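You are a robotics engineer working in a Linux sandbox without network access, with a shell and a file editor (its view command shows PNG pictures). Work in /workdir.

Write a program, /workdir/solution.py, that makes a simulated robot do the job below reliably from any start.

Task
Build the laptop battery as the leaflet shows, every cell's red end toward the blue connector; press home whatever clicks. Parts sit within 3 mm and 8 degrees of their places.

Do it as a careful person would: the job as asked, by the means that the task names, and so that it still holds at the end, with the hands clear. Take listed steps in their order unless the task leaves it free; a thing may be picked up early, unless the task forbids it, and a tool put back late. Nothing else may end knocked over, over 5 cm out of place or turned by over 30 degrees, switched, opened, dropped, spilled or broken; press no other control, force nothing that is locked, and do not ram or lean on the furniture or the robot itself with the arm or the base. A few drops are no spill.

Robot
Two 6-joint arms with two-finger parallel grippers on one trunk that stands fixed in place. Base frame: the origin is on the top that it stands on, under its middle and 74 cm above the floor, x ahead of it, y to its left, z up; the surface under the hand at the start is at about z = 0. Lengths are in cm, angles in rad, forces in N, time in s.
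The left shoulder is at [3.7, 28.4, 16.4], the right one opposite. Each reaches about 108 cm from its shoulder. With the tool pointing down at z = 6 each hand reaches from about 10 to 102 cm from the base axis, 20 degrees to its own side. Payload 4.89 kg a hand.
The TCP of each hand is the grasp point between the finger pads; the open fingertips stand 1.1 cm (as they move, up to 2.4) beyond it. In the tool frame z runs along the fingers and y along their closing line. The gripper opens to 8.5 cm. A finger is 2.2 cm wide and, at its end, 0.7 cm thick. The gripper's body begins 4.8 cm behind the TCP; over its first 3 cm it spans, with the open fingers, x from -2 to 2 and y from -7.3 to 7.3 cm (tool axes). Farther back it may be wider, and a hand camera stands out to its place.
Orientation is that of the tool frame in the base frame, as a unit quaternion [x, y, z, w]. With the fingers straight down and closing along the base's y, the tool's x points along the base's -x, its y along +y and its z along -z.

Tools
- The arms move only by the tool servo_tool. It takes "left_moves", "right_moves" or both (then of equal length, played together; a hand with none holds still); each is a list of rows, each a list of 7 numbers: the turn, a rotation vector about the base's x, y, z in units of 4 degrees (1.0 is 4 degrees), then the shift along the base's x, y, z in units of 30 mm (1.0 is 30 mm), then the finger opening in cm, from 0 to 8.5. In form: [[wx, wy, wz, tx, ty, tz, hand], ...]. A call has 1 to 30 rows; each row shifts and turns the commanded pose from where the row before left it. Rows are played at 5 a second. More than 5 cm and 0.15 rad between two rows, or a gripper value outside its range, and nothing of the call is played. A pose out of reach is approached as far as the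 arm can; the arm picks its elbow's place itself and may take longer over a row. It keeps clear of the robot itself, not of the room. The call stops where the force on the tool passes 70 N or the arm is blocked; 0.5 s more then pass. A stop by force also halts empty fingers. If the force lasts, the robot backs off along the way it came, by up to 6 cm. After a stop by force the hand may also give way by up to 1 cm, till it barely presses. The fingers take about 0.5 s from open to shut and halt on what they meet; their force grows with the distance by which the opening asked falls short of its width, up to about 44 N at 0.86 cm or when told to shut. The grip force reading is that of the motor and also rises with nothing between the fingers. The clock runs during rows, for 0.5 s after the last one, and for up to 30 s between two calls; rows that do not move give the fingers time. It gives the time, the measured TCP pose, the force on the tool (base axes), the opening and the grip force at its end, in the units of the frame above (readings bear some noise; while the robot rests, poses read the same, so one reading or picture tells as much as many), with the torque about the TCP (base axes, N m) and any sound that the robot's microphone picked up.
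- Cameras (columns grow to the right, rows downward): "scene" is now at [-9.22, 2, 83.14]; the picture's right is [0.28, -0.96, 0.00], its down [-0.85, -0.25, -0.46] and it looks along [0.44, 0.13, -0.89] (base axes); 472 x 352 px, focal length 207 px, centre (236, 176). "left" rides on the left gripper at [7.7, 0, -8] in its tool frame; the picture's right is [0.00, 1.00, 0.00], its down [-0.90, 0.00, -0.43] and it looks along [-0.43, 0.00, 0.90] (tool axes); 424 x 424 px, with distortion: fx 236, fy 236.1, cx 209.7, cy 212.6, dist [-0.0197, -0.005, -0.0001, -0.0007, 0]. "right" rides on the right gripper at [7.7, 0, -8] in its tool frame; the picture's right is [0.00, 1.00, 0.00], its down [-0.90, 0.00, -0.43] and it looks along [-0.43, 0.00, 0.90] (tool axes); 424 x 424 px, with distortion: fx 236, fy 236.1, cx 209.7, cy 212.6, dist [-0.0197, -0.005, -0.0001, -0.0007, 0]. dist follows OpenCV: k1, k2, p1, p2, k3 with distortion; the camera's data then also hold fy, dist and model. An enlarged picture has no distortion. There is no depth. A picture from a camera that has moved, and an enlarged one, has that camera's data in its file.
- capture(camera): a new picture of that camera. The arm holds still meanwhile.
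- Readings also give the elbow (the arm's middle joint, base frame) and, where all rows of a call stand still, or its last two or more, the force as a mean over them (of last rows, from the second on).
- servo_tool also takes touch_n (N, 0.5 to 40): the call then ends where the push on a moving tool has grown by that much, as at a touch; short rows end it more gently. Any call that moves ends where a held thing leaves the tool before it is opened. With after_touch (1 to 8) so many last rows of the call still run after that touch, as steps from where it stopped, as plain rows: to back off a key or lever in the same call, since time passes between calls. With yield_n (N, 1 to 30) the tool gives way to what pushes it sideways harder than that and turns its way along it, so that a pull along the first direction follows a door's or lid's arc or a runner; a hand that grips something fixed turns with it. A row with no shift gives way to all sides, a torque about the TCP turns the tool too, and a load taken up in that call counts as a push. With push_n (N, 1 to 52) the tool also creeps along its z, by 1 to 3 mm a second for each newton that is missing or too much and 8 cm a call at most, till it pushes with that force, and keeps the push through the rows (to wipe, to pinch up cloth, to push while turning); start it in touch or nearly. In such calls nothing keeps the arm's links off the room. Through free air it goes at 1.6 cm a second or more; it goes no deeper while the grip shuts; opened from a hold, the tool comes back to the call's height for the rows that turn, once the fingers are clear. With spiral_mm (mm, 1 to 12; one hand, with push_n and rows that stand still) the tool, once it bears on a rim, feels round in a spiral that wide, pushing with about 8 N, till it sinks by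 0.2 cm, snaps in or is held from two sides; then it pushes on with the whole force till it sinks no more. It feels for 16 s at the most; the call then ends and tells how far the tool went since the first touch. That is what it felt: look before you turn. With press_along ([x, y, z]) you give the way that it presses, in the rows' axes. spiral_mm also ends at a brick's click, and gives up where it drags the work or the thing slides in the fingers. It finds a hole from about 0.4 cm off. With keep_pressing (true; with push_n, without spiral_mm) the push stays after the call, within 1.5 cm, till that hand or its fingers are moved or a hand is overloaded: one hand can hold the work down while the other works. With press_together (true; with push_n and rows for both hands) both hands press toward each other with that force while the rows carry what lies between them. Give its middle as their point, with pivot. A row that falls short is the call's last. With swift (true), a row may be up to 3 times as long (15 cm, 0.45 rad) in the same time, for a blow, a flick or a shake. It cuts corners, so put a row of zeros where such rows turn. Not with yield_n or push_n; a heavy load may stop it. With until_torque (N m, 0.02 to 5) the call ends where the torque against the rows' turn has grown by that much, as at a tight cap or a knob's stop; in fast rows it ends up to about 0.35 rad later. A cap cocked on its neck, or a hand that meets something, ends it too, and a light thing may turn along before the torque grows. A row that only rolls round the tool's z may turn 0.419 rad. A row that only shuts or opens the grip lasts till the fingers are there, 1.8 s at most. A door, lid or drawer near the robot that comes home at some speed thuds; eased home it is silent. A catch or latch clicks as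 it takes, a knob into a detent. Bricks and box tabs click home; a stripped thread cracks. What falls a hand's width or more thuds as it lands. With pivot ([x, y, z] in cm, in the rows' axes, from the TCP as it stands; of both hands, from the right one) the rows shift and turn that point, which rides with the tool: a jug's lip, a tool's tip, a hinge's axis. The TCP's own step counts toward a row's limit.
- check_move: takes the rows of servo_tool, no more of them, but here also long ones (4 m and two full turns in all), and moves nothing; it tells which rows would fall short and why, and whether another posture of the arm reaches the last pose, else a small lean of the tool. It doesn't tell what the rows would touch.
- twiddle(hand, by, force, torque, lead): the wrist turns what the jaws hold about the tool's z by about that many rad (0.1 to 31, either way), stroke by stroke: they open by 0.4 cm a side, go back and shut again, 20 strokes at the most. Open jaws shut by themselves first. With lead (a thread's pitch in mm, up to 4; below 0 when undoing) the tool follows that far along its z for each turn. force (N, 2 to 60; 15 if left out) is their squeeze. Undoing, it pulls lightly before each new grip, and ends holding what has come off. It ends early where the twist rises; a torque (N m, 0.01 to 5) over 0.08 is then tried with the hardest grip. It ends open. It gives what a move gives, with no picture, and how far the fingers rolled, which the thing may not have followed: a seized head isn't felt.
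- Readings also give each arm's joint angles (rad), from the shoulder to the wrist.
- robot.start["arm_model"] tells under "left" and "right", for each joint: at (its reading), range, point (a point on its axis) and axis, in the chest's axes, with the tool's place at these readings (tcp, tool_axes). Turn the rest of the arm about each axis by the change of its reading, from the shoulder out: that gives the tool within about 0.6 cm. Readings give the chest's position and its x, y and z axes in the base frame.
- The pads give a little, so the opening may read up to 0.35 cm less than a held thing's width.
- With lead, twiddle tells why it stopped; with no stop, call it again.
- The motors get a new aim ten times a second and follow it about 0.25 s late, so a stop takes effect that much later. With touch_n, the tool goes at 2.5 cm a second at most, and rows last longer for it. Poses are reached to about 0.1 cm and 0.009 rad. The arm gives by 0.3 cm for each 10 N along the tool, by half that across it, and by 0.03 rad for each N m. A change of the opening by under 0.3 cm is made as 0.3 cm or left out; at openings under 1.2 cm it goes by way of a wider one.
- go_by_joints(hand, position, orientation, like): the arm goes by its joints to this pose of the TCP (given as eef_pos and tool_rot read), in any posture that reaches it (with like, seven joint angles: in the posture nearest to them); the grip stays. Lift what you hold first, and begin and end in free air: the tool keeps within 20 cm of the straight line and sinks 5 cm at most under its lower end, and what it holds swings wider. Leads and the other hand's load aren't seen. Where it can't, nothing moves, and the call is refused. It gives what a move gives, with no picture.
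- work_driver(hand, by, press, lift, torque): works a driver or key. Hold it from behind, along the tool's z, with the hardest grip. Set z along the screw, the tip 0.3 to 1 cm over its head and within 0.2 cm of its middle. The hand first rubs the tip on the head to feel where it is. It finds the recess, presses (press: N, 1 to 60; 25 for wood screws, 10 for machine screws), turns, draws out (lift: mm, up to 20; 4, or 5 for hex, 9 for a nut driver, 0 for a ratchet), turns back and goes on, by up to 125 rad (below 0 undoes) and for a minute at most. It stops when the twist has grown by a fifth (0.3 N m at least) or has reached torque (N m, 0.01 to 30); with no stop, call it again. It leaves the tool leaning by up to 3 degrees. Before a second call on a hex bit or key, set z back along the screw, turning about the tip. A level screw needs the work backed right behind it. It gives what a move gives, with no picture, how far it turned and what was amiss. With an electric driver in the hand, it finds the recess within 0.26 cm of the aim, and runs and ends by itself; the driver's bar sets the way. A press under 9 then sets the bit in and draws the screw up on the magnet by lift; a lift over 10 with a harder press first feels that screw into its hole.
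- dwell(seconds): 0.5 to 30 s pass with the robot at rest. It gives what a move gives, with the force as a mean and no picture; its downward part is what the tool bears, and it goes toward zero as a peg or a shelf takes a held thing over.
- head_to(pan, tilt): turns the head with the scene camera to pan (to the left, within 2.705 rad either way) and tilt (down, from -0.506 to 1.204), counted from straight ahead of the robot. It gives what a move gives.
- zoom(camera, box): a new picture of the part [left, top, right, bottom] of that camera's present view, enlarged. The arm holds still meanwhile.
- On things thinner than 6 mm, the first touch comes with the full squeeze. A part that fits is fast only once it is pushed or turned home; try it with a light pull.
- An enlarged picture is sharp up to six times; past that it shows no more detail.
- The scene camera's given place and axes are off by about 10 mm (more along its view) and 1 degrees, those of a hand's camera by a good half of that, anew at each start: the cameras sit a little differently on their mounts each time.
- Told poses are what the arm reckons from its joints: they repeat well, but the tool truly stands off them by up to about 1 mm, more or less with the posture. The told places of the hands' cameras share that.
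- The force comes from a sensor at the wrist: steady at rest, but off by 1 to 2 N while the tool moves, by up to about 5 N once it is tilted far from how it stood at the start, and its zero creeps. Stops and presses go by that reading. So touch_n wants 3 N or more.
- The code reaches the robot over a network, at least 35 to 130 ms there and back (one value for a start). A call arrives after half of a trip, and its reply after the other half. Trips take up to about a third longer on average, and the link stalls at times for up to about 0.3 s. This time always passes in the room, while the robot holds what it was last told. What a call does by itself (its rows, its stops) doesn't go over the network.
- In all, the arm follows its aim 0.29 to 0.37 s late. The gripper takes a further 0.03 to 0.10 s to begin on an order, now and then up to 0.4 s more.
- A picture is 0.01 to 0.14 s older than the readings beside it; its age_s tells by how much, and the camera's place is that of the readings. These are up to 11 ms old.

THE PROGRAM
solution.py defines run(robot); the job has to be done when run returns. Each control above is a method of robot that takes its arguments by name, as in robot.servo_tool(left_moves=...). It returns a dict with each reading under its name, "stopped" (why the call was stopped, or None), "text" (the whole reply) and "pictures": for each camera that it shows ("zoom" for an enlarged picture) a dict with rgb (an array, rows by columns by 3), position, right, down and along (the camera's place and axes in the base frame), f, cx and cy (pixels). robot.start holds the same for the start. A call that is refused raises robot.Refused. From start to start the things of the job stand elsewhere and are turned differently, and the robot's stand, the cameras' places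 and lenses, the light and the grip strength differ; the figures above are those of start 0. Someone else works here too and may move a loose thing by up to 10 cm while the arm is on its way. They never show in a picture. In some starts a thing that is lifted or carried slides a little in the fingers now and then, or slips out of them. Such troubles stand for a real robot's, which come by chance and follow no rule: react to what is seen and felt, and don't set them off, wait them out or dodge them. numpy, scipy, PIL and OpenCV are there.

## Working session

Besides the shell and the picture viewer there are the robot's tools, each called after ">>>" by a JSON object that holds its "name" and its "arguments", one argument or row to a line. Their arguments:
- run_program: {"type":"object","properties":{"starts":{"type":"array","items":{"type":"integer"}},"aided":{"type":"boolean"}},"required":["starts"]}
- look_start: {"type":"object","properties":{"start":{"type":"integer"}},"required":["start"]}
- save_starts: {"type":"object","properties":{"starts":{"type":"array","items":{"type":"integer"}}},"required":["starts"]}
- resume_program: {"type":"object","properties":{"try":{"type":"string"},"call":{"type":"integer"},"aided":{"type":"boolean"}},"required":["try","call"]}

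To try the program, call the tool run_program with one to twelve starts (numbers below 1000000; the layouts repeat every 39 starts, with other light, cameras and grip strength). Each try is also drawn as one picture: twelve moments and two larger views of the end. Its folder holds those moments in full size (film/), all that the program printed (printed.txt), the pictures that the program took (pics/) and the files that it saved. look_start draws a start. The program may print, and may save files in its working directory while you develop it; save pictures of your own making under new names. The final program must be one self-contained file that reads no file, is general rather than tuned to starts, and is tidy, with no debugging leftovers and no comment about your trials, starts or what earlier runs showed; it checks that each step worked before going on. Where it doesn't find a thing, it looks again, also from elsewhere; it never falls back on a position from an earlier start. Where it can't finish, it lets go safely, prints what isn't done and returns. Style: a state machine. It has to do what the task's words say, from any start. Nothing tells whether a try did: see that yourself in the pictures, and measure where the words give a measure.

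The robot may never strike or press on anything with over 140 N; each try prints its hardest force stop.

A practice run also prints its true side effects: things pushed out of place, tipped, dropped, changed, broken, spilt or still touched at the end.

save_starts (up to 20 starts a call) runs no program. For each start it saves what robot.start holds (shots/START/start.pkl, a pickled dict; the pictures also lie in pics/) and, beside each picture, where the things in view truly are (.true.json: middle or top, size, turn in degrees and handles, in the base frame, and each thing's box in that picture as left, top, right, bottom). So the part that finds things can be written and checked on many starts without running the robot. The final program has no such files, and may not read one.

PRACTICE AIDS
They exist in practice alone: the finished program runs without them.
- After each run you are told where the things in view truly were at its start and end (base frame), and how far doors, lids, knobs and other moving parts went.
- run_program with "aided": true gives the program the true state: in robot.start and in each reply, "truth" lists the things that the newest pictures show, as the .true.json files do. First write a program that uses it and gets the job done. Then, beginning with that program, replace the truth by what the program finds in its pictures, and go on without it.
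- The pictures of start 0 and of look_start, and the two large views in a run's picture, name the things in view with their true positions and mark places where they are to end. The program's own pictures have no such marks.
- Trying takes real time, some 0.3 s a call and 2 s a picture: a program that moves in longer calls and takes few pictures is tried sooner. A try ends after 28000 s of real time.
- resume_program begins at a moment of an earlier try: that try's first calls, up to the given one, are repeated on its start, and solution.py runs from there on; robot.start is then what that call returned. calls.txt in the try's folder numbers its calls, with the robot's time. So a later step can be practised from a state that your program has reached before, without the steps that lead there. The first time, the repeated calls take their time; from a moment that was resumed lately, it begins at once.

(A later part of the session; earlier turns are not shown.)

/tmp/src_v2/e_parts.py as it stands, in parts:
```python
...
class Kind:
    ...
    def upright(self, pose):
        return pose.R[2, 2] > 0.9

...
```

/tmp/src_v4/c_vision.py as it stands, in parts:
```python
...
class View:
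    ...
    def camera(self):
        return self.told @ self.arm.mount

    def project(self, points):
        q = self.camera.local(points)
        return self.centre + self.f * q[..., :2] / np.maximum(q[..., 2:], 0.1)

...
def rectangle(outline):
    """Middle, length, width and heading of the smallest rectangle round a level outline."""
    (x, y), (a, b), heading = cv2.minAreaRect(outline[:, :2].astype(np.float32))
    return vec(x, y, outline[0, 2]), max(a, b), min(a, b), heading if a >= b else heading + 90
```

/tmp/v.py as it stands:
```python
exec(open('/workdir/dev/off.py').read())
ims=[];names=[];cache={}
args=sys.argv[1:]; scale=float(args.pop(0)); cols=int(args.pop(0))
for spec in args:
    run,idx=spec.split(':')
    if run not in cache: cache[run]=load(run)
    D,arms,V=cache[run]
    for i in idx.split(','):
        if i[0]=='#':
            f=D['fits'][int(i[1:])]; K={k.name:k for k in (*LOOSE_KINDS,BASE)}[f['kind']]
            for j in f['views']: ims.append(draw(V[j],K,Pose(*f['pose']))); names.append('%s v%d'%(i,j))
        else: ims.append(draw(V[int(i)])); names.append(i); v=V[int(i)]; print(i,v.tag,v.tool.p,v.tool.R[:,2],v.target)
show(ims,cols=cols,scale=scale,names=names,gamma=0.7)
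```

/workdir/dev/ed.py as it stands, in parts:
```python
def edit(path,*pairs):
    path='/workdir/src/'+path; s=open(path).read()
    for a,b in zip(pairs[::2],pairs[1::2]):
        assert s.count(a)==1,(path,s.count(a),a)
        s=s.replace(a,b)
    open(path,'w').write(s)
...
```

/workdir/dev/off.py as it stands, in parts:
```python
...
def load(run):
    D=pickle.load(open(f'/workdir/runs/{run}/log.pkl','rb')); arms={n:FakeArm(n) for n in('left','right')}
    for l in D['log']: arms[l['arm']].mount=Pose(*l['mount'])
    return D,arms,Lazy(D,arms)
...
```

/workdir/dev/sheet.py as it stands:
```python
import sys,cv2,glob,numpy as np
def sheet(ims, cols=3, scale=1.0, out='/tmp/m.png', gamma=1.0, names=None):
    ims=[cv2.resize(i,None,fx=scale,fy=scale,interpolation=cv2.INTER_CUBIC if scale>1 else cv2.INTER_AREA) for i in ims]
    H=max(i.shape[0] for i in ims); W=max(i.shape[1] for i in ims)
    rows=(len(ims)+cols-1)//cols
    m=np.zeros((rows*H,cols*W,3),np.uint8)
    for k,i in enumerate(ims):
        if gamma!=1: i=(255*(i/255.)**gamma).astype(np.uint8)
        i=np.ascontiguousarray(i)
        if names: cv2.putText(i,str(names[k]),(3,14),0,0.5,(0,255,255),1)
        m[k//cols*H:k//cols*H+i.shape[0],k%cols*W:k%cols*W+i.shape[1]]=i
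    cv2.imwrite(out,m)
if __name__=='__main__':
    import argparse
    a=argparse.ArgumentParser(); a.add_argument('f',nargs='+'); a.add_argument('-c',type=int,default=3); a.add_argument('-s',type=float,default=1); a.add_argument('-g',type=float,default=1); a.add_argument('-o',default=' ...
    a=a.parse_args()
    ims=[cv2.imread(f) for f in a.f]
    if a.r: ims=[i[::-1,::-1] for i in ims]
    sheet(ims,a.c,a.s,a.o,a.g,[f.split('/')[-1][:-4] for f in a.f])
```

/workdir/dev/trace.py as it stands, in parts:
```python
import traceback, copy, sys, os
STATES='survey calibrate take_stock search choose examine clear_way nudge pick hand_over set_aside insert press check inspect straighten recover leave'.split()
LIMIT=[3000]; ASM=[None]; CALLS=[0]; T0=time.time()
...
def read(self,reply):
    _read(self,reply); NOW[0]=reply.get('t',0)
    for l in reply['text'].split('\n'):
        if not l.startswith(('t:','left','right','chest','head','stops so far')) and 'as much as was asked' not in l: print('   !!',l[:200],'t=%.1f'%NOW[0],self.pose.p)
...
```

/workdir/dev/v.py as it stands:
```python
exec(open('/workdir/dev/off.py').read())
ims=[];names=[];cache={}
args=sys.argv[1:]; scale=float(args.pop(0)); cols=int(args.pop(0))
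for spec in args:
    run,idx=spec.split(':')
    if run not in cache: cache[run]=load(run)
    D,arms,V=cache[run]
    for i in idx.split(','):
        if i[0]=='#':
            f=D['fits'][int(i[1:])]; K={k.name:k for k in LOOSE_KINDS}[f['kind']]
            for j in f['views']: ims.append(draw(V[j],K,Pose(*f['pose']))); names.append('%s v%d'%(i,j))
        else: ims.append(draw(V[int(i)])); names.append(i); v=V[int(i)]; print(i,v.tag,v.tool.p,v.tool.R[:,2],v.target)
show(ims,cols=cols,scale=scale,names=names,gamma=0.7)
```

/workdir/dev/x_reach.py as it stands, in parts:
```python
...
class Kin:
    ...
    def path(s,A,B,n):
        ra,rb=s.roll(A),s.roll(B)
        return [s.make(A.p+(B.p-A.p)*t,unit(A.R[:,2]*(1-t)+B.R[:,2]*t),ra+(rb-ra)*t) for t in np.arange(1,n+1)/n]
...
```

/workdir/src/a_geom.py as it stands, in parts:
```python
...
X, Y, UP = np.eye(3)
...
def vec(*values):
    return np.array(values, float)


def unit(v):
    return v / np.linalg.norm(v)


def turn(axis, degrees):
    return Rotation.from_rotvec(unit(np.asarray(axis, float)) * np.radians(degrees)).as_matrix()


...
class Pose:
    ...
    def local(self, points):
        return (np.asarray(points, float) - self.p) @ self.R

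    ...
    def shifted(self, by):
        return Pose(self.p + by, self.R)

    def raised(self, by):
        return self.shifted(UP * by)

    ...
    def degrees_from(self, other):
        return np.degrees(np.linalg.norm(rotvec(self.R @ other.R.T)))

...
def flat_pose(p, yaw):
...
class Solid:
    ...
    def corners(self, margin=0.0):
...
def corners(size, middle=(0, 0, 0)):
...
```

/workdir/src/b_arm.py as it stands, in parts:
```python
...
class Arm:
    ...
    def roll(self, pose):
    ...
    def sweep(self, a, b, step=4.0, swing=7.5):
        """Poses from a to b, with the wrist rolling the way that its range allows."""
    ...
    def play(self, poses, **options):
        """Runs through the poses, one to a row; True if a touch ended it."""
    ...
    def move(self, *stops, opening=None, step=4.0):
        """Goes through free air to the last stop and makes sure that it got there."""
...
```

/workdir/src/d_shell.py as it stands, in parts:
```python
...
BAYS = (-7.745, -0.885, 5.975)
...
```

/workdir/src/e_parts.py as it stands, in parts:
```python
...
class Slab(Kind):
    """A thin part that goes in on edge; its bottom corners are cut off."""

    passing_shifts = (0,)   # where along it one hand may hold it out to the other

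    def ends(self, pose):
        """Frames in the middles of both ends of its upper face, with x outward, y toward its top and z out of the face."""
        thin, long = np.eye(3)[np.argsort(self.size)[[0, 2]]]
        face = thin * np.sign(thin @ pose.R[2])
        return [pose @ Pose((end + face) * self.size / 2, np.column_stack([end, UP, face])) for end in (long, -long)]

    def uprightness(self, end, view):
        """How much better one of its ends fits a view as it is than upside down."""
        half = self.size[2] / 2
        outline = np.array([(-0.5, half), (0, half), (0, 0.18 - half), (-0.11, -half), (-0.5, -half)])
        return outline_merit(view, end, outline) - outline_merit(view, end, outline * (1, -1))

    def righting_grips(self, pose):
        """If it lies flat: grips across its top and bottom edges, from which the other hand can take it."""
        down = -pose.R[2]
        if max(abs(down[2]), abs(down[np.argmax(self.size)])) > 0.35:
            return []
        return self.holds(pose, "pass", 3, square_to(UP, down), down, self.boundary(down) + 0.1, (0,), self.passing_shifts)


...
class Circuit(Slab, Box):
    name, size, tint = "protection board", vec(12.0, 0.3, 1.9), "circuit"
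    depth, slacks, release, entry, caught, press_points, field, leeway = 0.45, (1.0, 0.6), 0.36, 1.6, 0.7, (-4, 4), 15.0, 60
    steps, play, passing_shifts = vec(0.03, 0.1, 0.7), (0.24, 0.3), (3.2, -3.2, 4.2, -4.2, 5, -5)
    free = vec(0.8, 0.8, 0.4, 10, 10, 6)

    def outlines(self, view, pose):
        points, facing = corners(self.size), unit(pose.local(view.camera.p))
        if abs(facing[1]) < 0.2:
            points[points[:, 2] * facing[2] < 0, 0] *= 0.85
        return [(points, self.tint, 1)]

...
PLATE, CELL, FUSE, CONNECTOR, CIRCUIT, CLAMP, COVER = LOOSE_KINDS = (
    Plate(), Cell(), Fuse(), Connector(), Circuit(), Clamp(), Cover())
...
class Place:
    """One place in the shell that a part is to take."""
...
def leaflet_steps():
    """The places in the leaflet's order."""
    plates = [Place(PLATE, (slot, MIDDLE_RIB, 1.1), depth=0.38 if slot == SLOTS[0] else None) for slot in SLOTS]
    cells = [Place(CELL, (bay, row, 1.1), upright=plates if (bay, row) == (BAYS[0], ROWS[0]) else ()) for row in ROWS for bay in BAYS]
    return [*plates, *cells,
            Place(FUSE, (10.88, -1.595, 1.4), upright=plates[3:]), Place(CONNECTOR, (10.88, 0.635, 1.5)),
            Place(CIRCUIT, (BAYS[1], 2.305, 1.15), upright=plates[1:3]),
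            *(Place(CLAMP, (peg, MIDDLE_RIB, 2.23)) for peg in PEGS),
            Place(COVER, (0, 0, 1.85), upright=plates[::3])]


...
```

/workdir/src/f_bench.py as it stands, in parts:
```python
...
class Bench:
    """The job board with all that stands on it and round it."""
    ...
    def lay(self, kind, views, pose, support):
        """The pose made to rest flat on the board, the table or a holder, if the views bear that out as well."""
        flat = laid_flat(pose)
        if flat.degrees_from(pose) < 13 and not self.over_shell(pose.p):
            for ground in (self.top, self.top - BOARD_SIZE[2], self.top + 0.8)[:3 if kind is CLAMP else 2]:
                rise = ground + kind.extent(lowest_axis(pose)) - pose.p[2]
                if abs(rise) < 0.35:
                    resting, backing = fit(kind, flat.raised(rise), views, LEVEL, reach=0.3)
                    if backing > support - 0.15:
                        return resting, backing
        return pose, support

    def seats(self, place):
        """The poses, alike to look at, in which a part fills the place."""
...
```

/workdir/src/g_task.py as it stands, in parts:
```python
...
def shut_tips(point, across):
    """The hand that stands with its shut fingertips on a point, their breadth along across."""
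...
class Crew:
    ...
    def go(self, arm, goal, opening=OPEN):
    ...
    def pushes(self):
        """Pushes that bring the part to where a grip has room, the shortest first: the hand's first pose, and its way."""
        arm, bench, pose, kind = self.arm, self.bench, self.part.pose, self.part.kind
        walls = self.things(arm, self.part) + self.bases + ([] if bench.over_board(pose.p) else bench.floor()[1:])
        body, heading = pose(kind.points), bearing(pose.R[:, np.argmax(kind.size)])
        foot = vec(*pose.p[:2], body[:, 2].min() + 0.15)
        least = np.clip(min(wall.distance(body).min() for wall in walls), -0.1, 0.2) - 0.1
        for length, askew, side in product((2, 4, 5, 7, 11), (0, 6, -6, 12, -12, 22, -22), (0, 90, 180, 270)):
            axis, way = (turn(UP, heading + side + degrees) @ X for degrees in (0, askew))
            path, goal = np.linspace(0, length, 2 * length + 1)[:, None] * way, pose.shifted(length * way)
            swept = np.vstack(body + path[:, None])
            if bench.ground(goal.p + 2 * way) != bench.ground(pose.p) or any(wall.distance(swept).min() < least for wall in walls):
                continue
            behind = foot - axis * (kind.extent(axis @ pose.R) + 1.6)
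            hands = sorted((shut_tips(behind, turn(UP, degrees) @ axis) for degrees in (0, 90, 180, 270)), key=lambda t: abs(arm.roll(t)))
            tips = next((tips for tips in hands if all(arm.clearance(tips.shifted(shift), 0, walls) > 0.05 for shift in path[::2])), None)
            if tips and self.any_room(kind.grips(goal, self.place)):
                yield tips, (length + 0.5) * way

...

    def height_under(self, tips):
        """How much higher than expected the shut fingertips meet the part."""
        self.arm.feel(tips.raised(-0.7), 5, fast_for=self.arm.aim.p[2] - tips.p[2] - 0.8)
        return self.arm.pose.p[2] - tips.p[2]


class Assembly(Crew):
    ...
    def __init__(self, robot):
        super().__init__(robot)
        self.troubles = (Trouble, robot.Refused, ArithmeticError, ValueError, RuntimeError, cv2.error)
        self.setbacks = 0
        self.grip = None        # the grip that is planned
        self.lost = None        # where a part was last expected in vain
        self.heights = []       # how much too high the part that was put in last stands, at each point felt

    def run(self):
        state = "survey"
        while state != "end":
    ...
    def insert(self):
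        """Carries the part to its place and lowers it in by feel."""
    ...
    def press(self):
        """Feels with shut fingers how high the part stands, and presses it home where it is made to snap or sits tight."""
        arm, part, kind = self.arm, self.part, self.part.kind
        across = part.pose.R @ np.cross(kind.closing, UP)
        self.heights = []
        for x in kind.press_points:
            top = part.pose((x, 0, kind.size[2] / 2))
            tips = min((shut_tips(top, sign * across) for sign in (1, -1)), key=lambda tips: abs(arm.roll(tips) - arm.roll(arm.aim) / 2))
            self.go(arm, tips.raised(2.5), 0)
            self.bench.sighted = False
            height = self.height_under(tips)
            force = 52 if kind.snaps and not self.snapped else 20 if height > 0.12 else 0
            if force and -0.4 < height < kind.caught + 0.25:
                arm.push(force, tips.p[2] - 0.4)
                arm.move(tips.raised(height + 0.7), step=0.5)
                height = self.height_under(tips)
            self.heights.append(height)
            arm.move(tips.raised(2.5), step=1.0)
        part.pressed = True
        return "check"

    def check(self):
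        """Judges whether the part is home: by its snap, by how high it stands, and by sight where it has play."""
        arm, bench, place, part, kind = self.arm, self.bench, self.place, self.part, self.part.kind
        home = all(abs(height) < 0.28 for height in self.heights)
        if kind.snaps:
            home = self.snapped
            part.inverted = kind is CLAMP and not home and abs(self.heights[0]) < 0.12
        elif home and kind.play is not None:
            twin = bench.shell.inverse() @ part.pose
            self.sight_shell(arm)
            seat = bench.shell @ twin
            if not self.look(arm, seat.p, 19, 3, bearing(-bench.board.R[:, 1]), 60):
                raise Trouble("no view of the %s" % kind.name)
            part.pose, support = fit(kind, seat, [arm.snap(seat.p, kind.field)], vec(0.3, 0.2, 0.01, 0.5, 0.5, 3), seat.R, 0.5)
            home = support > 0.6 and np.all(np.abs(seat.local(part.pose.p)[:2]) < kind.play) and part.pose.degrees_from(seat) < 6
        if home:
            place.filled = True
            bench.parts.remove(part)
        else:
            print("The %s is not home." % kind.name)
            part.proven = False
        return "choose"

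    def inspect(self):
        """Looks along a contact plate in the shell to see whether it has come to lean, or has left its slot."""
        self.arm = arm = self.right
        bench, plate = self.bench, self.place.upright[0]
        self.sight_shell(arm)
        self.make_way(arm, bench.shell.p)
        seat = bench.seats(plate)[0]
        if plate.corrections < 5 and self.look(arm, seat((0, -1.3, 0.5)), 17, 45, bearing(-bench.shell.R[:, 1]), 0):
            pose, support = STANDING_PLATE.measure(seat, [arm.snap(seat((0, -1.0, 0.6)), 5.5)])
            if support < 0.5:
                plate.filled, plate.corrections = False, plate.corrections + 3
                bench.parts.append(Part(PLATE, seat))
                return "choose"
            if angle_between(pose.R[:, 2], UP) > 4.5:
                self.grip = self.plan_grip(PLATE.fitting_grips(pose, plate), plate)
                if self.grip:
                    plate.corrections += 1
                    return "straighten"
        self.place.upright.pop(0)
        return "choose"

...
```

```bash
cd /workdir; rm -rf /tmp/src_v5; cp -r src /tmp/src_v5; python3 - <<'E'
import sys; sys.path.insert(0,'dev')
from ed import *
edit('e_parts.py',
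"Place(CIRCUIT, (BAYS[1], 2.305, 1.15)","Place(CIRCUIT, (BAYS[1], 2.365, 1.15)",
"0.45, (1.0, 0.6), 0.36, 1.6, 0.7, (-4, 4), 15.0, 60","0.45, (1.0, 0.6), 0.36, 1.2, 0.55, (-4, 4), 15.0, 60",
"vec(0.03, 0.1, 0.7), (0.24, 0.3),","vec(0.12, 0.09, 0.7), (0.24, 0.4),",
"""        points, facing = corners(self.size), unit(pose.local(view.camera.p))
        if abs(facing[1]) < 0.2:""",
"""        points = np.vstack([corners(self.size - self.TAPER * UP, self.TAPER * UP / 2), corners(self.size - 2 * self.TAPER * (1, 1, 0))])
        facing = unit(pose.local(view.camera.p))
        if abs(facing[1]) < 0.2:""",
'''    """A thin part that goes in on edge; its bottom corners are cut off."""

''','''    """A thin part that goes in on edge; its bottom tapers."""

    TAPER = vec(0.11, 0.11, 0.18)
''',
"""        half = self.size[2] / 2
        outline = np.array([(-0.5, half), (0, half), (0, 0.18 - half), (-0.11, -half), (-0.5, -half)])""",
"""        half, (cut, _, rise) = self.size[2] / 2, self.TAPER
        outline = np.array([(-0.5, half), (0, half), (0, rise - half), (-cut, -half), (-0.5, -half)])""")
edit('f_bench.py',"if backing > support - 0.15:","if backing > support - (0.25 if kind is CIRCUIT else 0.15):")
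edit('g_task.py',
"""            home = support > 0.6 and np.all(np.abs(seat.local(part.pose.p)[:2]) < kind.play) and part.pose.degrees_from(seat) < 6
""","""            off = np.abs(seat.local(part.pose.p)[:2])
            home = np.all(off < kind.play) and part.pose.degrees_from(seat) < 6 and support > (0.4 if kind is CIRCUIT else 0.6)
            if home and kind is CIRCUIT and off[1] > 0.15 and place.corrections < 3:
                return "prop_up"
""",
'''    def inspect(self):''','''    def prop_up(self):
        """Sets the shut fingertips on the top edge of the protection board, which leans in its channel, and draws it upright."""
        arm, bench, part = self.arm, self.bench, self.part
        self.place.corrections += 1
        back = -1.3 * bench.seats(self.place)[0].local(part.pose.p)[1] * bench.shell.R[:, 1]
        tips = self.tips_on(0)
        self.go(arm, tips.raised(2.5), 0)
        bench.sighted = False
        self.height_under(tips)
        pressing = arm.aim.raised(-0.1)
        arm.play([pressing] + arm.sweep(pressing, pressing.shifted(back), step=0.08) + [pressing.shifted(back)] * 2)
        arm.move(arm.aim.raised(0.5), step=0.15)
        arm.move(arm.aim.raised(2), step=1.0)
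        part.pose = min(bench.seats(self.place), key=part.pose.degrees_from)
        return "check"

    def inspect(self):''',
"""        across = part.pose.R @ np.cross(kind.closing, UP)
        self.heights = []
        for x in kind.press_points:
            top = part.pose((x, 0, kind.size[2] / 2))
            tips = min((shut_tips(top, sign * across) for sign in (1, -1)), key=lambda tips: abs(arm.roll(tips) - arm.roll(arm.aim) / 2))
""","""        self.heights = []
        for x in kind.press_points:
            tips = self.tips_on(x)
""",
'''    def height_under(self, tips):''','''    def tips_on(self, x):
        """The hand that stands with its shut fingertips on the part's top, x along from its middle."""
        arm, pose, kind = self.arm, self.part.pose, self.part.kind
        top, across = pose((x, 0, kind.size[2] / 2)), pose.R @ np.cross(kind.closing, UP)
        return min((shut_tips(top, sign * across) for sign in (1, -1)), key=lambda tips: abs(arm.roll(tips) - arm.roll(arm.aim) / 2))

    def height_under(self, tips):''',
"""            hands = sorted((shut_tips(behind, turn(UP, degrees) @ axis) for degrees in (0, 90, 180, 270)), key=lambda t: abs(arm.roll(t)))
""","""            hands = (tips for aside in (0, 0.5, -0.5, 1, -1) for tips in sorted(
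                (shut_tips(behind + aside * np.cross(UP, axis), turn(UP, degrees) @ axis) for degrees in (0, 90, 180, 270)),
                key=lambda tips: abs(arm.roll(tips))))
""")
E
sed -i "s/check inspect straighten/check prop_up inspect straighten/" dev/trace.py
awk '/DROP contact/{n++} n==2' runs/027_start83/trace.txt | grep -v "take_in" | head -30 | cut -c1-190; echo; awk '/DROP protection/{n++} n==1' runs/027_start89/trace.txt | grep -v "take_in" | head -120 | cut -c1-190
```

```text
DROP contact plate at [12.99 -5.38  4.96]
insert: the part slipped out of the fingers
[recover] t=227 call=201 
   feel (20,) free left [-0.11  0.03 -0.01] F [ 2.   0.1 -0.5] w 0.61 
[examine] t=232 call=204 contact plate [-4.32 -0.25]
   shell v52 [34.88 10.5   1.07] y-90.06 d[0.01 0.01] [34.8, 10.5, 2.2]
   recognise act plate v[54, 55, 56] #93 sup 0.16 [29.75 -2.27  0.85] y-100.5 t27.5 R2[0.41 0.21 0.89] T[29.8, -2.0, 1.4] y-180 t85
The contact plate is not where it was expected.
[search] t=247 call=221 contact plate [-4.32 -0.25]
[search] t=319 call=337 contact plate [-4.32 -0.25]
A contact plate is nowhere to be found.
SKIPPED contact plate at (-4.3, -0.2) cm from the shell's middle
[examine] t=383 call=448 contact plate [ 2.54 -0.25]
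   recognise act plate v[172, 173, 174] #223 sup 0.54 [ 28.35 -18.39   1.95] y90.0 t0.0 R2[0. 0. 1.] T[28.3, -18.4, 1.9] y-90 t0
   recognise rmal fuse v[172, 173, 174] #225 sup 0.09 [ 27.2  -19.16   1.77] y107.3 t0.0 R2[-0. -0.  1.] T[47.5, -20.2, 1.4] y-1 t90
   recognise rmal fuse v[172, 173, 174] #226 sup 0.00 [ 29.54 -18.78   1.42] y113.1 t0.0 R2[0. 0. 1.] T[47.5, -20.2, 1.4] y-1 t90
   plan right fit cost 0.0 open 5.60 roll 67 z[-0.  0. -1.] 2.0s
[pick] t=395 call=460 
   #227 act plate v[175] sup 0.81 [ 28.33 -18.38   1.95] y90.2 t0.0 d[-0.02  0.01 -0.  ] w[-0.  -0.   0.2] T[28.3, -18.4, 1.9] y-90 t0
   take w 4.56 (4.60) F [-0.4 -0.2  0.4]
[insert] t=410 call=467 
   #228 act plate v[176] sup 0.67 [34.65  7.9   4.62] y90.1 t0.5 d[ 0.    0.01 -0.  ] w[ 0.   0.7 -0.1] T[34.6, 7.8, 4.6] y-90 t0
   #229 act plate v[176] sup 0.67 [34.65  7.9   4.61] y90.1 t0.8 d[0.   0.01 0.  ] w[ 0.   1.  -0.1] T[34.6, 7.8, 4.6] y-90 t0
   HOLD act plate truth-expected (tool axes) [ 0.07  0.05 -0.  ] tilt 0; taken [-0.03 -0.   -0.02]
   feel (4,) touch left [-0.06  0.05  0.23] F [ 0.2 -0.1  1.4] w 4.56  in shell [-0.06 -0.06 -0.04]
[press] t=430 call=482 
   heights [] snapped False
[check] t=430 call=482 
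   shell v177 [34.87 10.51  1.07] y-90.13 d[-0.01 -0.01] [34.8, 10.5, 2.2]
   #231 act plate v[179] sup 0.99 [34.63  7.94  2.17] y90.0 t0.0 d[-0.03 -0.01 -0.  ] w[ 0.  -0.   0.2] T[34.5, 7.9, 2.1] y-90 t0

DROP protection board at [-0.16 -6.05  5.83]
insert: the part slipped out of the fingers
[recover] t=1639 call=1361 
   feel (20,) free left [ 0.06  0.04 -0.07] F [-0.9  0.4 -0.7] w 0.59 
[examine] t=1644 call=1364 protection board [-0.89  2.31]
   shell v234 [29.9  10.64  1.  ] y-89.96 d[ 0.   -0.02] [29.9, 10.6, 2.2]
   recognise ion board v[236, 237] #510 sup 0.87 [23.33 10.87  1.58] y84.2 t86.2 R2[-0.07 -1.    0.07] T[23.3, 10.8, 1.6] y-96 t90
   upright v238 -1.3 scale 104 top way [-0.99  0.11  0.07] end [23.95 16.83  1.33]
   upright v239 -0.0 scale 104 top way [-0.99  0.11  0.07] end [22.73  4.92  2.13]
   plan right pass cost 8.0 open 2.97 roll 23 z[ 0.  0. -1.] 1.8s
[pick] t=1659 call=1385 
   #513 ion board v[240] sup 0.95 [23.28 10.84  1.58] y84.2 t93.8 d[-0.06 -0.03  0.  ] w[-0. -0.  0.] T[23.3, 10.8, 1.6] y-96 t90
   feel (5,) touch left [ 0.04 -0.04  0.31] F [-0.6  0.3  1.2] w 3.0 
   take w 3.00 (1.97) F [-0.6  0.3  1.2]
pick: the fingers met something on the way to the protection board
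[recover] t=1668 call=1389 
   feel (20,) free left [0.01 0.02 0.  ] F [-0.7  0.2 -0.4] w 3.6 
[examine] t=1671 call=1391 protection board [-0.89  2.31]
   recognise ion board v[241, 242] #520 sup 0.84 [23.32 10.85  1.59] y84.2 t85.9 R2[-0.07 -1.    0.07] T[23.3, 10.8, 1.6] y-96 t90
   upright v243 -0.9 scale 104 top way [-0.99  0.11  0.07] end [23.94 16.81  1.33]
   upright v244 -0.5 scale 104 top way [-0.99  0.11  0.07] end [22.73  4.9   2.15]
   plan right pass cost 8.0 open 2.98 roll -156 z[-0.  0. -1.] 1.4s
[pick] t=1680 call=1404 
   #523 ion board v[245] sup 0.92 [23.35 10.81  1.59] y84.2 t94.1 d[ 0.03 -0.04  0.  ] w[ 0. -0.  0.] T[23.3, 10.8, 1.6] y-96 t90
   feel (5,) touch left [0.03 0.01 0.25] F [-0.6  0.3  1.7] w 3.0 
   take w 3.00 (1.98) F [-0.6  0.3  1.7]
pick: the fingers met something on the way to the protection board
[recover] t=1689 call=1408 
   feel (20,) free left [0.01 0.03 0.04] F [-0.6  0.4  0.2] w 3.6 
[examine] t=1692 call=1410 protection board [-0.89  2.31]
   recognise ion board v[246, 247] #530 sup 0.83 [23.32 10.88  1.6 ] y84.1 t86.0 R2[-0.07 -1.    0.07] T[23.3, 10.8, 1.6] y-96 t90
   upright v248 -0.7 scale 104 top way [-0.99  0.11  0.07] end [23.94 16.84  1.34]
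   upright v249 -0.2 scale 104 top way [-0.99  0.11  0.07] end [22.72  4.93  2.17]
   plan right move cost 10.0 open 2.90 roll 27 z[-0.07  0.01 -1.  ] 1.8s
[pick] t=1701 call=1423 
   #533 ion board v[250] sup 0.96 [23.3  10.88  1.6 ] y84.1 t94.0 d[-0.02  0.   -0.  ] w[-0.   0.  -0.1] T[23.3, 10.8, 1.6] y-96 t90
   take w 1.91 (1.90) F [-0.4  0.1  0.8]
[set_aside] t=1714 call=1430 
   feel (4,) touch left [0.07 0.   0.6 ] F [-0.5 -0.1  1.2] w 1.91 
set_aside: no room to put the protection board aside
[recover] t=1723 call=1435 
   feel (20,) free left [-0.13  0.02  0.03] F [-0.5  0.2  0.3] w 3.46 
[examine] t=1726 call=1437 protection board [-0.89  2.31]
   recognise ion board v[251, 252] #540 sup 0.86 [23.38 10.87  1.56] y84.1 t86.0 R2[-0.07 -1.    0.07] T[23.4, 10.8, 1.6] y-96 t90
   upright v253 -0.8 scale 104 top way [-0.99  0.11  0.07] end [24.01 16.83  1.3 ]
   upright v254 0.5 scale 104 top way [-0.99  0.11  0.07] end [22.78  4.92  2.11]
   plan right move cost 10.6 open 2.90 roll 27 z[-0.07  0.01 -1.  ] 2.0s
[pick] t=1735 call=1450 
   #543 ion board v[255] sup 0.96 [23.33 10.88  1.56] y83.9 t94.0 d[-0.05  0.01  0.  ] w[ 0.  -0.  -0.2] T[23.4, 10.8, 1.6] y-96 t90
   take w 1.88 (1.90) F [-0.4  0.   1.6]
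[set_aside] t=1748 call=1457 
   feel (4,) touch left [-0.04 -0.02  0.67] F [-0.5 -0.1  1.3] w 1.88 
set_aside: no room to put the protection board aside
[recover] t=1757 call=1462 
   feel (20,) free left [ 0.01  0.1  -0.02] F [-0.5  0.1  0.3] w 3.46 
[examine] t=1760 call=1464 protection board [-0.89  2.31]
   recognise ion board v[256, 257] #550 sup 0.82 [23.28 10.88  1.6 ] y-95.8 t86.1 R2[0.07 1.   0.07] T[23.3, 10.8, 1.6] y-96 t90
   upright v258 0.1 scale 104 top way [-0.99  0.11  0.07] end [22.68  4.93  2.15]
   upright v259 -1.6 scale 104 top way [-0.99  0.11  0.07] end [23.9  16.84  1.34]
   plan right move cost 10.6 open 2.90 roll 27 z[-0.07  0.01 -1.  ] 1.8s
[clear_way] t=1769 call=1477 
[nudge] t=1769 call=1477 
   feel (4,) touch left [0.05 0.16 0.07] F [-0.5  0.   1.1] w 0.0 
   feel (10,) free left [ 0.05 -0.03 -0.01] F [-0.7  0.6  0.4] w 0.0 
[examine] t=1783 call=1482 protection board [-0.89  2.31]
   shell v260 [29.91 10.63  1.  ] y-89.99 d[0.01 0.  ] [29.9, 10.6, 2.2]
   recognise ion board v[262, 263] #566 sup 0.77 [24.86 10.66  1.14] y83.1 t90.0 R2[ 0. -1.  0.] T[24.9, 10.6, 1.2] y-97 t90
   upright v264 3.1 scale 104 top way [-0.99  0.12  0.  ] end [25.59 16.61  1.29]
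   upright v265 2.5 scale 104 top way [-0.99  0.12  0.  ] end [24.14  4.7   1.29]
   plan right None 1.3s
   recognise ion board v[266, 267] #580 sup 0.73 [24.89 10.61  1.14] y82.7 t90.0 R2[ 0. -1.  0.] T[24.9, 10.6, 1.2] y-97 t90
   upright v268 6.6 scale 94 top way [-0.99  0.13  0.  ] end [25.66 16.56  1.29]
   upright v269 0.2 scale 94 top way [-0.99  0.13  0.  ] end [24.13  4.66  1.29]
   plan left None 1.3s
[clear_way] t=1814 call=1518 
[nudge] t=1814 call=1518 
   feel (4,) free left [-0.1   0.01  0.01] F [-0.7 -0.8  3.8] w 0.0 
   feel (10,) free left [-0.12  0.04  0.  ] F [0.7 3.3 3.6] w 0.0 
[examine] t=1836 call=1528 protection board [-0.89  2.31]
   shell v270 [29.91 10.64  1.  ] y-89.96 d[-0.01  0.  ] [29.9, 10.6, 2.2]
   recognise ion board v[272, 273] #595 sup 0.74 [24.66  9.18  1.14] y82.8 t90.0 R2[ 0. -1.  0.] T[24.6, 9.1, 1.2] y-97 t90
   upright v274 1.7 scale 104 top way [-0.99  0.13  0.  ] end [25.41 15.13  1.29]
   upright v275 3.4 scale 104 top way [-0.99  0.13  0.  ] end [23.9   3.23  1.29]
   plan right pass cost 7.2 open 2.90 roll -150 z[ 0. -0. -1.] grounded 1.9s
[pick] t=1848 call=1548 
   #598 ion board v[276] sup 0.90 [24.64  9.15  1.14] y82.7 t90.0 d[-0.01 -0.02  0.  ] w[-0.  0. -0.] T[24.6, 9.1, 1.2] y-97 t90
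   feel (4,) touch left [0.09 0.1  0.98] F [-0.1  0.3  1.2] w 2.87 
   take w 2.87 (1.90) F [-0.1  0.3  1.2]
pick: the fingers met something on the way to the protection board
[recover] t=1857 call=1552 
   feel (20,) free left [-0.02 -0.02  0.02] F [-0.4  0.4  0.2] w 3.46 
[examine] t=1860 call=1554 protection board [-0.89  2.31]
   recognise ion board v[277, 278] #611 sup 0.75 [24.65  9.19  1.14] y82.7 t90.0 R2[ 0. -1.  0.] T[24.6, 9.1, 1.2] y-97 t90
   upright v279 2.1 scale 105 top way [-0.99  0.13  0.  ] end [25.41 15.14  1.29]
   upright v280 2.0 scale 104 top way [-0.99  0.13  0.  ] end [23.89  3.23  1.29]
   plan right pass cost 7.2 open 2.90 roll -150 z[ 0.  0. -1.] grounded 1.9s
[pick] t=1872 call=1569 
   #614 ion board v[281] sup 0.90 [24.64  9.18  1.14] y82.7 t90.0 d[-0.01 -0.01  0.  ] w[-0.  0. -0.] T[24.6, 9.1, 1.2] y-97 t90
   feel (4,) touch left [0.06 0.13 0.95] F [-0.4  0.2  1.2] w 2.84 
   take w 2.84 (1.90) F [-0.4  0.2  1.2]
pick: the fingers met something on the way to the protection board
[recover] t=1880 call=1573 
   feel (20,) free left [-0.01 -0.12  0.01] F [-0.3  0.  -0.2] w 3.43 
[examine] t=1883 call=1575 protection board [-0.89  2.31]
   recognise ion board v[282, 283] #627 sup 0.75 [24.65  9.18  1.14] y82.8 t90.0 R2[-0. -1.  0.] T[24.6, 9.1, 1.2] y-97 t90
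   upright v284 1.8 scale 104 top way [-0.99  0.13  0.  ] end [25.4  15.13  1.29]
   upright v285 3.4 scale 104 top way [-0.99  0.13  0.  ] end [23.89  3.23  1.29]
   plan right pass cost 7.2 open 2.90 roll -150 z[ 0. -0. -1.] grounded 1.9s
[pick] t=1895 call=1590 
   #630 ion board v[286] sup 0.90 [24.65  9.12  1.14] y82.7 t90.0 d[ 0.   -0.06 -0.  ] w[-0.  0. -0.] T[24.6, 9.1, 1.2] y-97 t90
   feel (4,) touch left [ 0.01 -0.09  1.02] F [-0.5  0.3  1.3] w 2.87 
   take w 2.87 (1.90) F [-0.5  0.3  1.3]
pick: the fingers met something on the way to the protection board
[recover] t=1903 call=1594 
   feel (20,) free left [-0.02 -0.01 -0.01] F [-0.5  0.3  0.3] w 3.46 
[examine] t=1906 call=1596 protection board [-0.89  2.31]
   recognise ion board v[287, 288] #643 sup 0.75 [24.64  9.21  1.14] y82.8 t90.0 R2[-0. -1.  0.] T[24.6, 9.1, 1.2] y-97 t90
   upright v289 2.9 scale 104 top way [-0.99  0.13  0.  ] end [25.39 15.16  1.29]
   upright v290 2.7 scale 104 top way [-0.99  0.13  0.  ] end [23.88  3.25  1.29]
   plan right pass cost 7.2 open 2.90 roll -150 z[-0.  0. -1.] grounded 1.9s
```

```bash
cd /workdir; python3 dev/v.py 0.9 4 027_start83:54,55,56,57 027_start89:236,240,277,281 
```

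```text
54 examine [35.2  -2.43 11.98] [ 0.  0. -1.] [29.5  -2.49  1.13]
55 examine [27.05 -5.09  8.28] [-0.03 -0.03 -1.  ] [29.5  -2.49  1.13]
56 examine [31.09 -5.68  8.28] [ 0.02 -0.05 -1.  ] [29.5  -2.49  1.13]
57 search [33.36 -2.49 23.06] [ 0.04  0.01 -1.  ] [29.5  -2.49  1.13]
236 examine [29.67 10.79 12.07] [-0. -0. -1.] [23.88 10.8   1.15]
240 pick [23.94 15.89  7.27] [ 0.  0. -1.] [23.33 10.87  1.58]
277 examine [30.31  9.17 12.13] [-0.   -0.01 -1.  ] [24.65  9.18  1.14]
281 pick [24.06  5.07  6.71] [-0.    0.01 -1.  ] [24.65  9.19  1.14]
```

View /tmp/m.png

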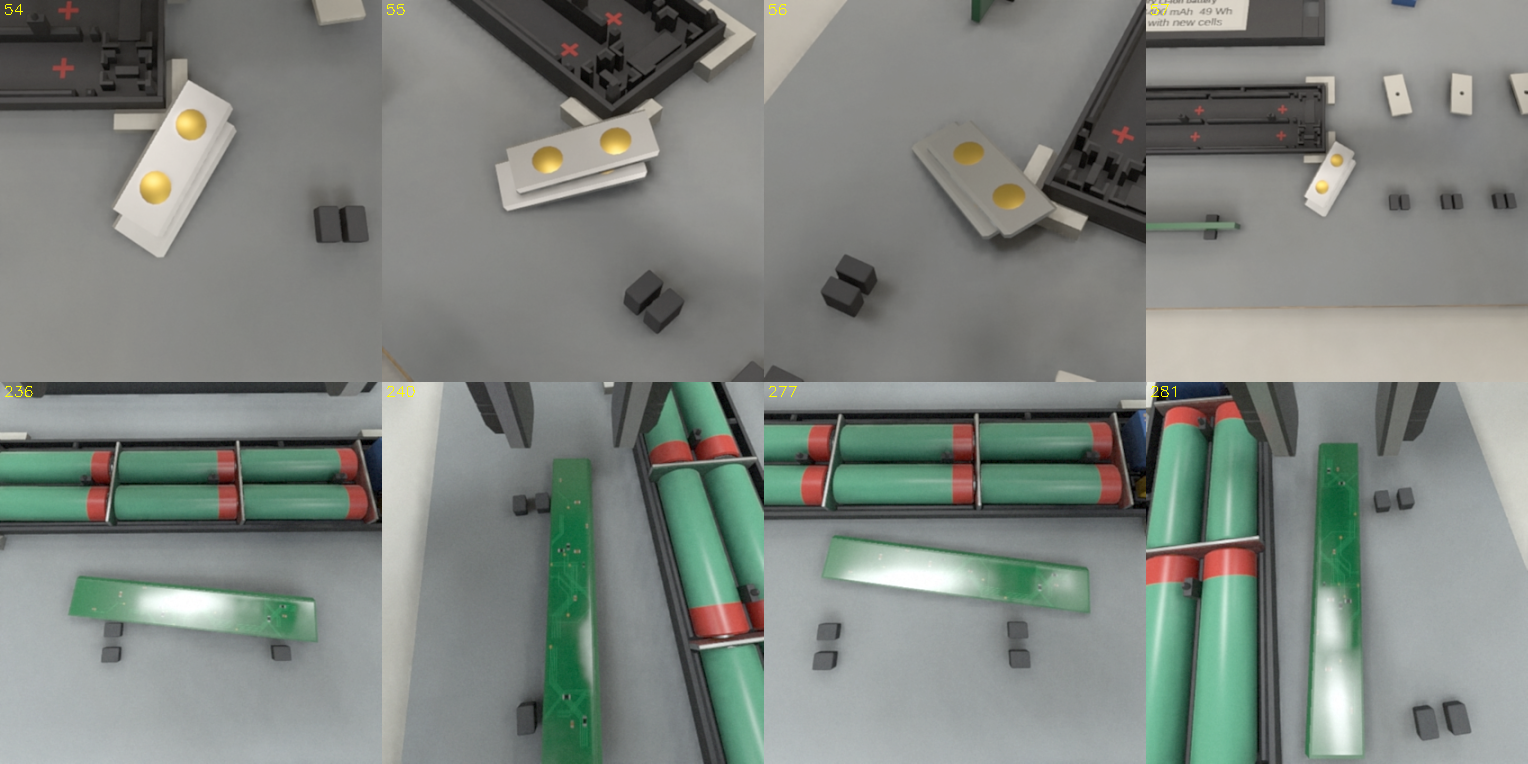

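```bash
cd /workdir; cat > /tmp/h1.py <<'E'
exec(open('/workdir/dev/off.py').read())
ims=[]
def ortho(v,B,u0,u1,v0,v1,z,s=40):
    us,vs=np.meshgrid(np.arange(u0,u1,1/s),np.arange(v1,v0,-1/s))
    px=v.project(B(np.dstack([us,vs,z+0*us]))).astype(np.float32)
    im=cv2.remap(np.ascontiguousarray(v.raw[:,:,::-1]),px[...,0],px[...,1],cv2.INTER_CUBIC)
    for m,sz in Bench.HOLDERS:
        a=((m[0]-sz[0]/2-u0)*s,(v1-m[1]-sz[1]/2)*s); b=((m[0]+sz[0]/2-u0)*s,(v1-m[1]+sz[1]/2)*s)
        cv2.rectangle(im,tuple(int(x) for x in a),tuple(int(x) for x in b),(0,255,255),1)
    return im
D,arms,V=load('027_start89')
B=flat_pose((29.8,10.5,1.0),-90)
for i in (277,236): ims.append(ortho(V[i],B,-8,8,-11,-4,0.8))
D,arms,V=load('027_start83')
B=flat_pose((34.8,10.5,1.05),-90)
ims.append(ortho(V[57],B,14,30,-10,4,0.8)[:,:640])
D,arms,V=load('027_start49')
B=flat_pose((29.8,10.5,1.05),-90)
ims.append(ortho(V[19],B,15,31,-10,4,0.8)[:,:640])
cv2.imwrite('/tmp/m.png',np.vstack([np.hstack(ims[:2]),np.hstack(ims[2:])]))
E
python3 /tmp/h1.py
```

```text
(no output)
```

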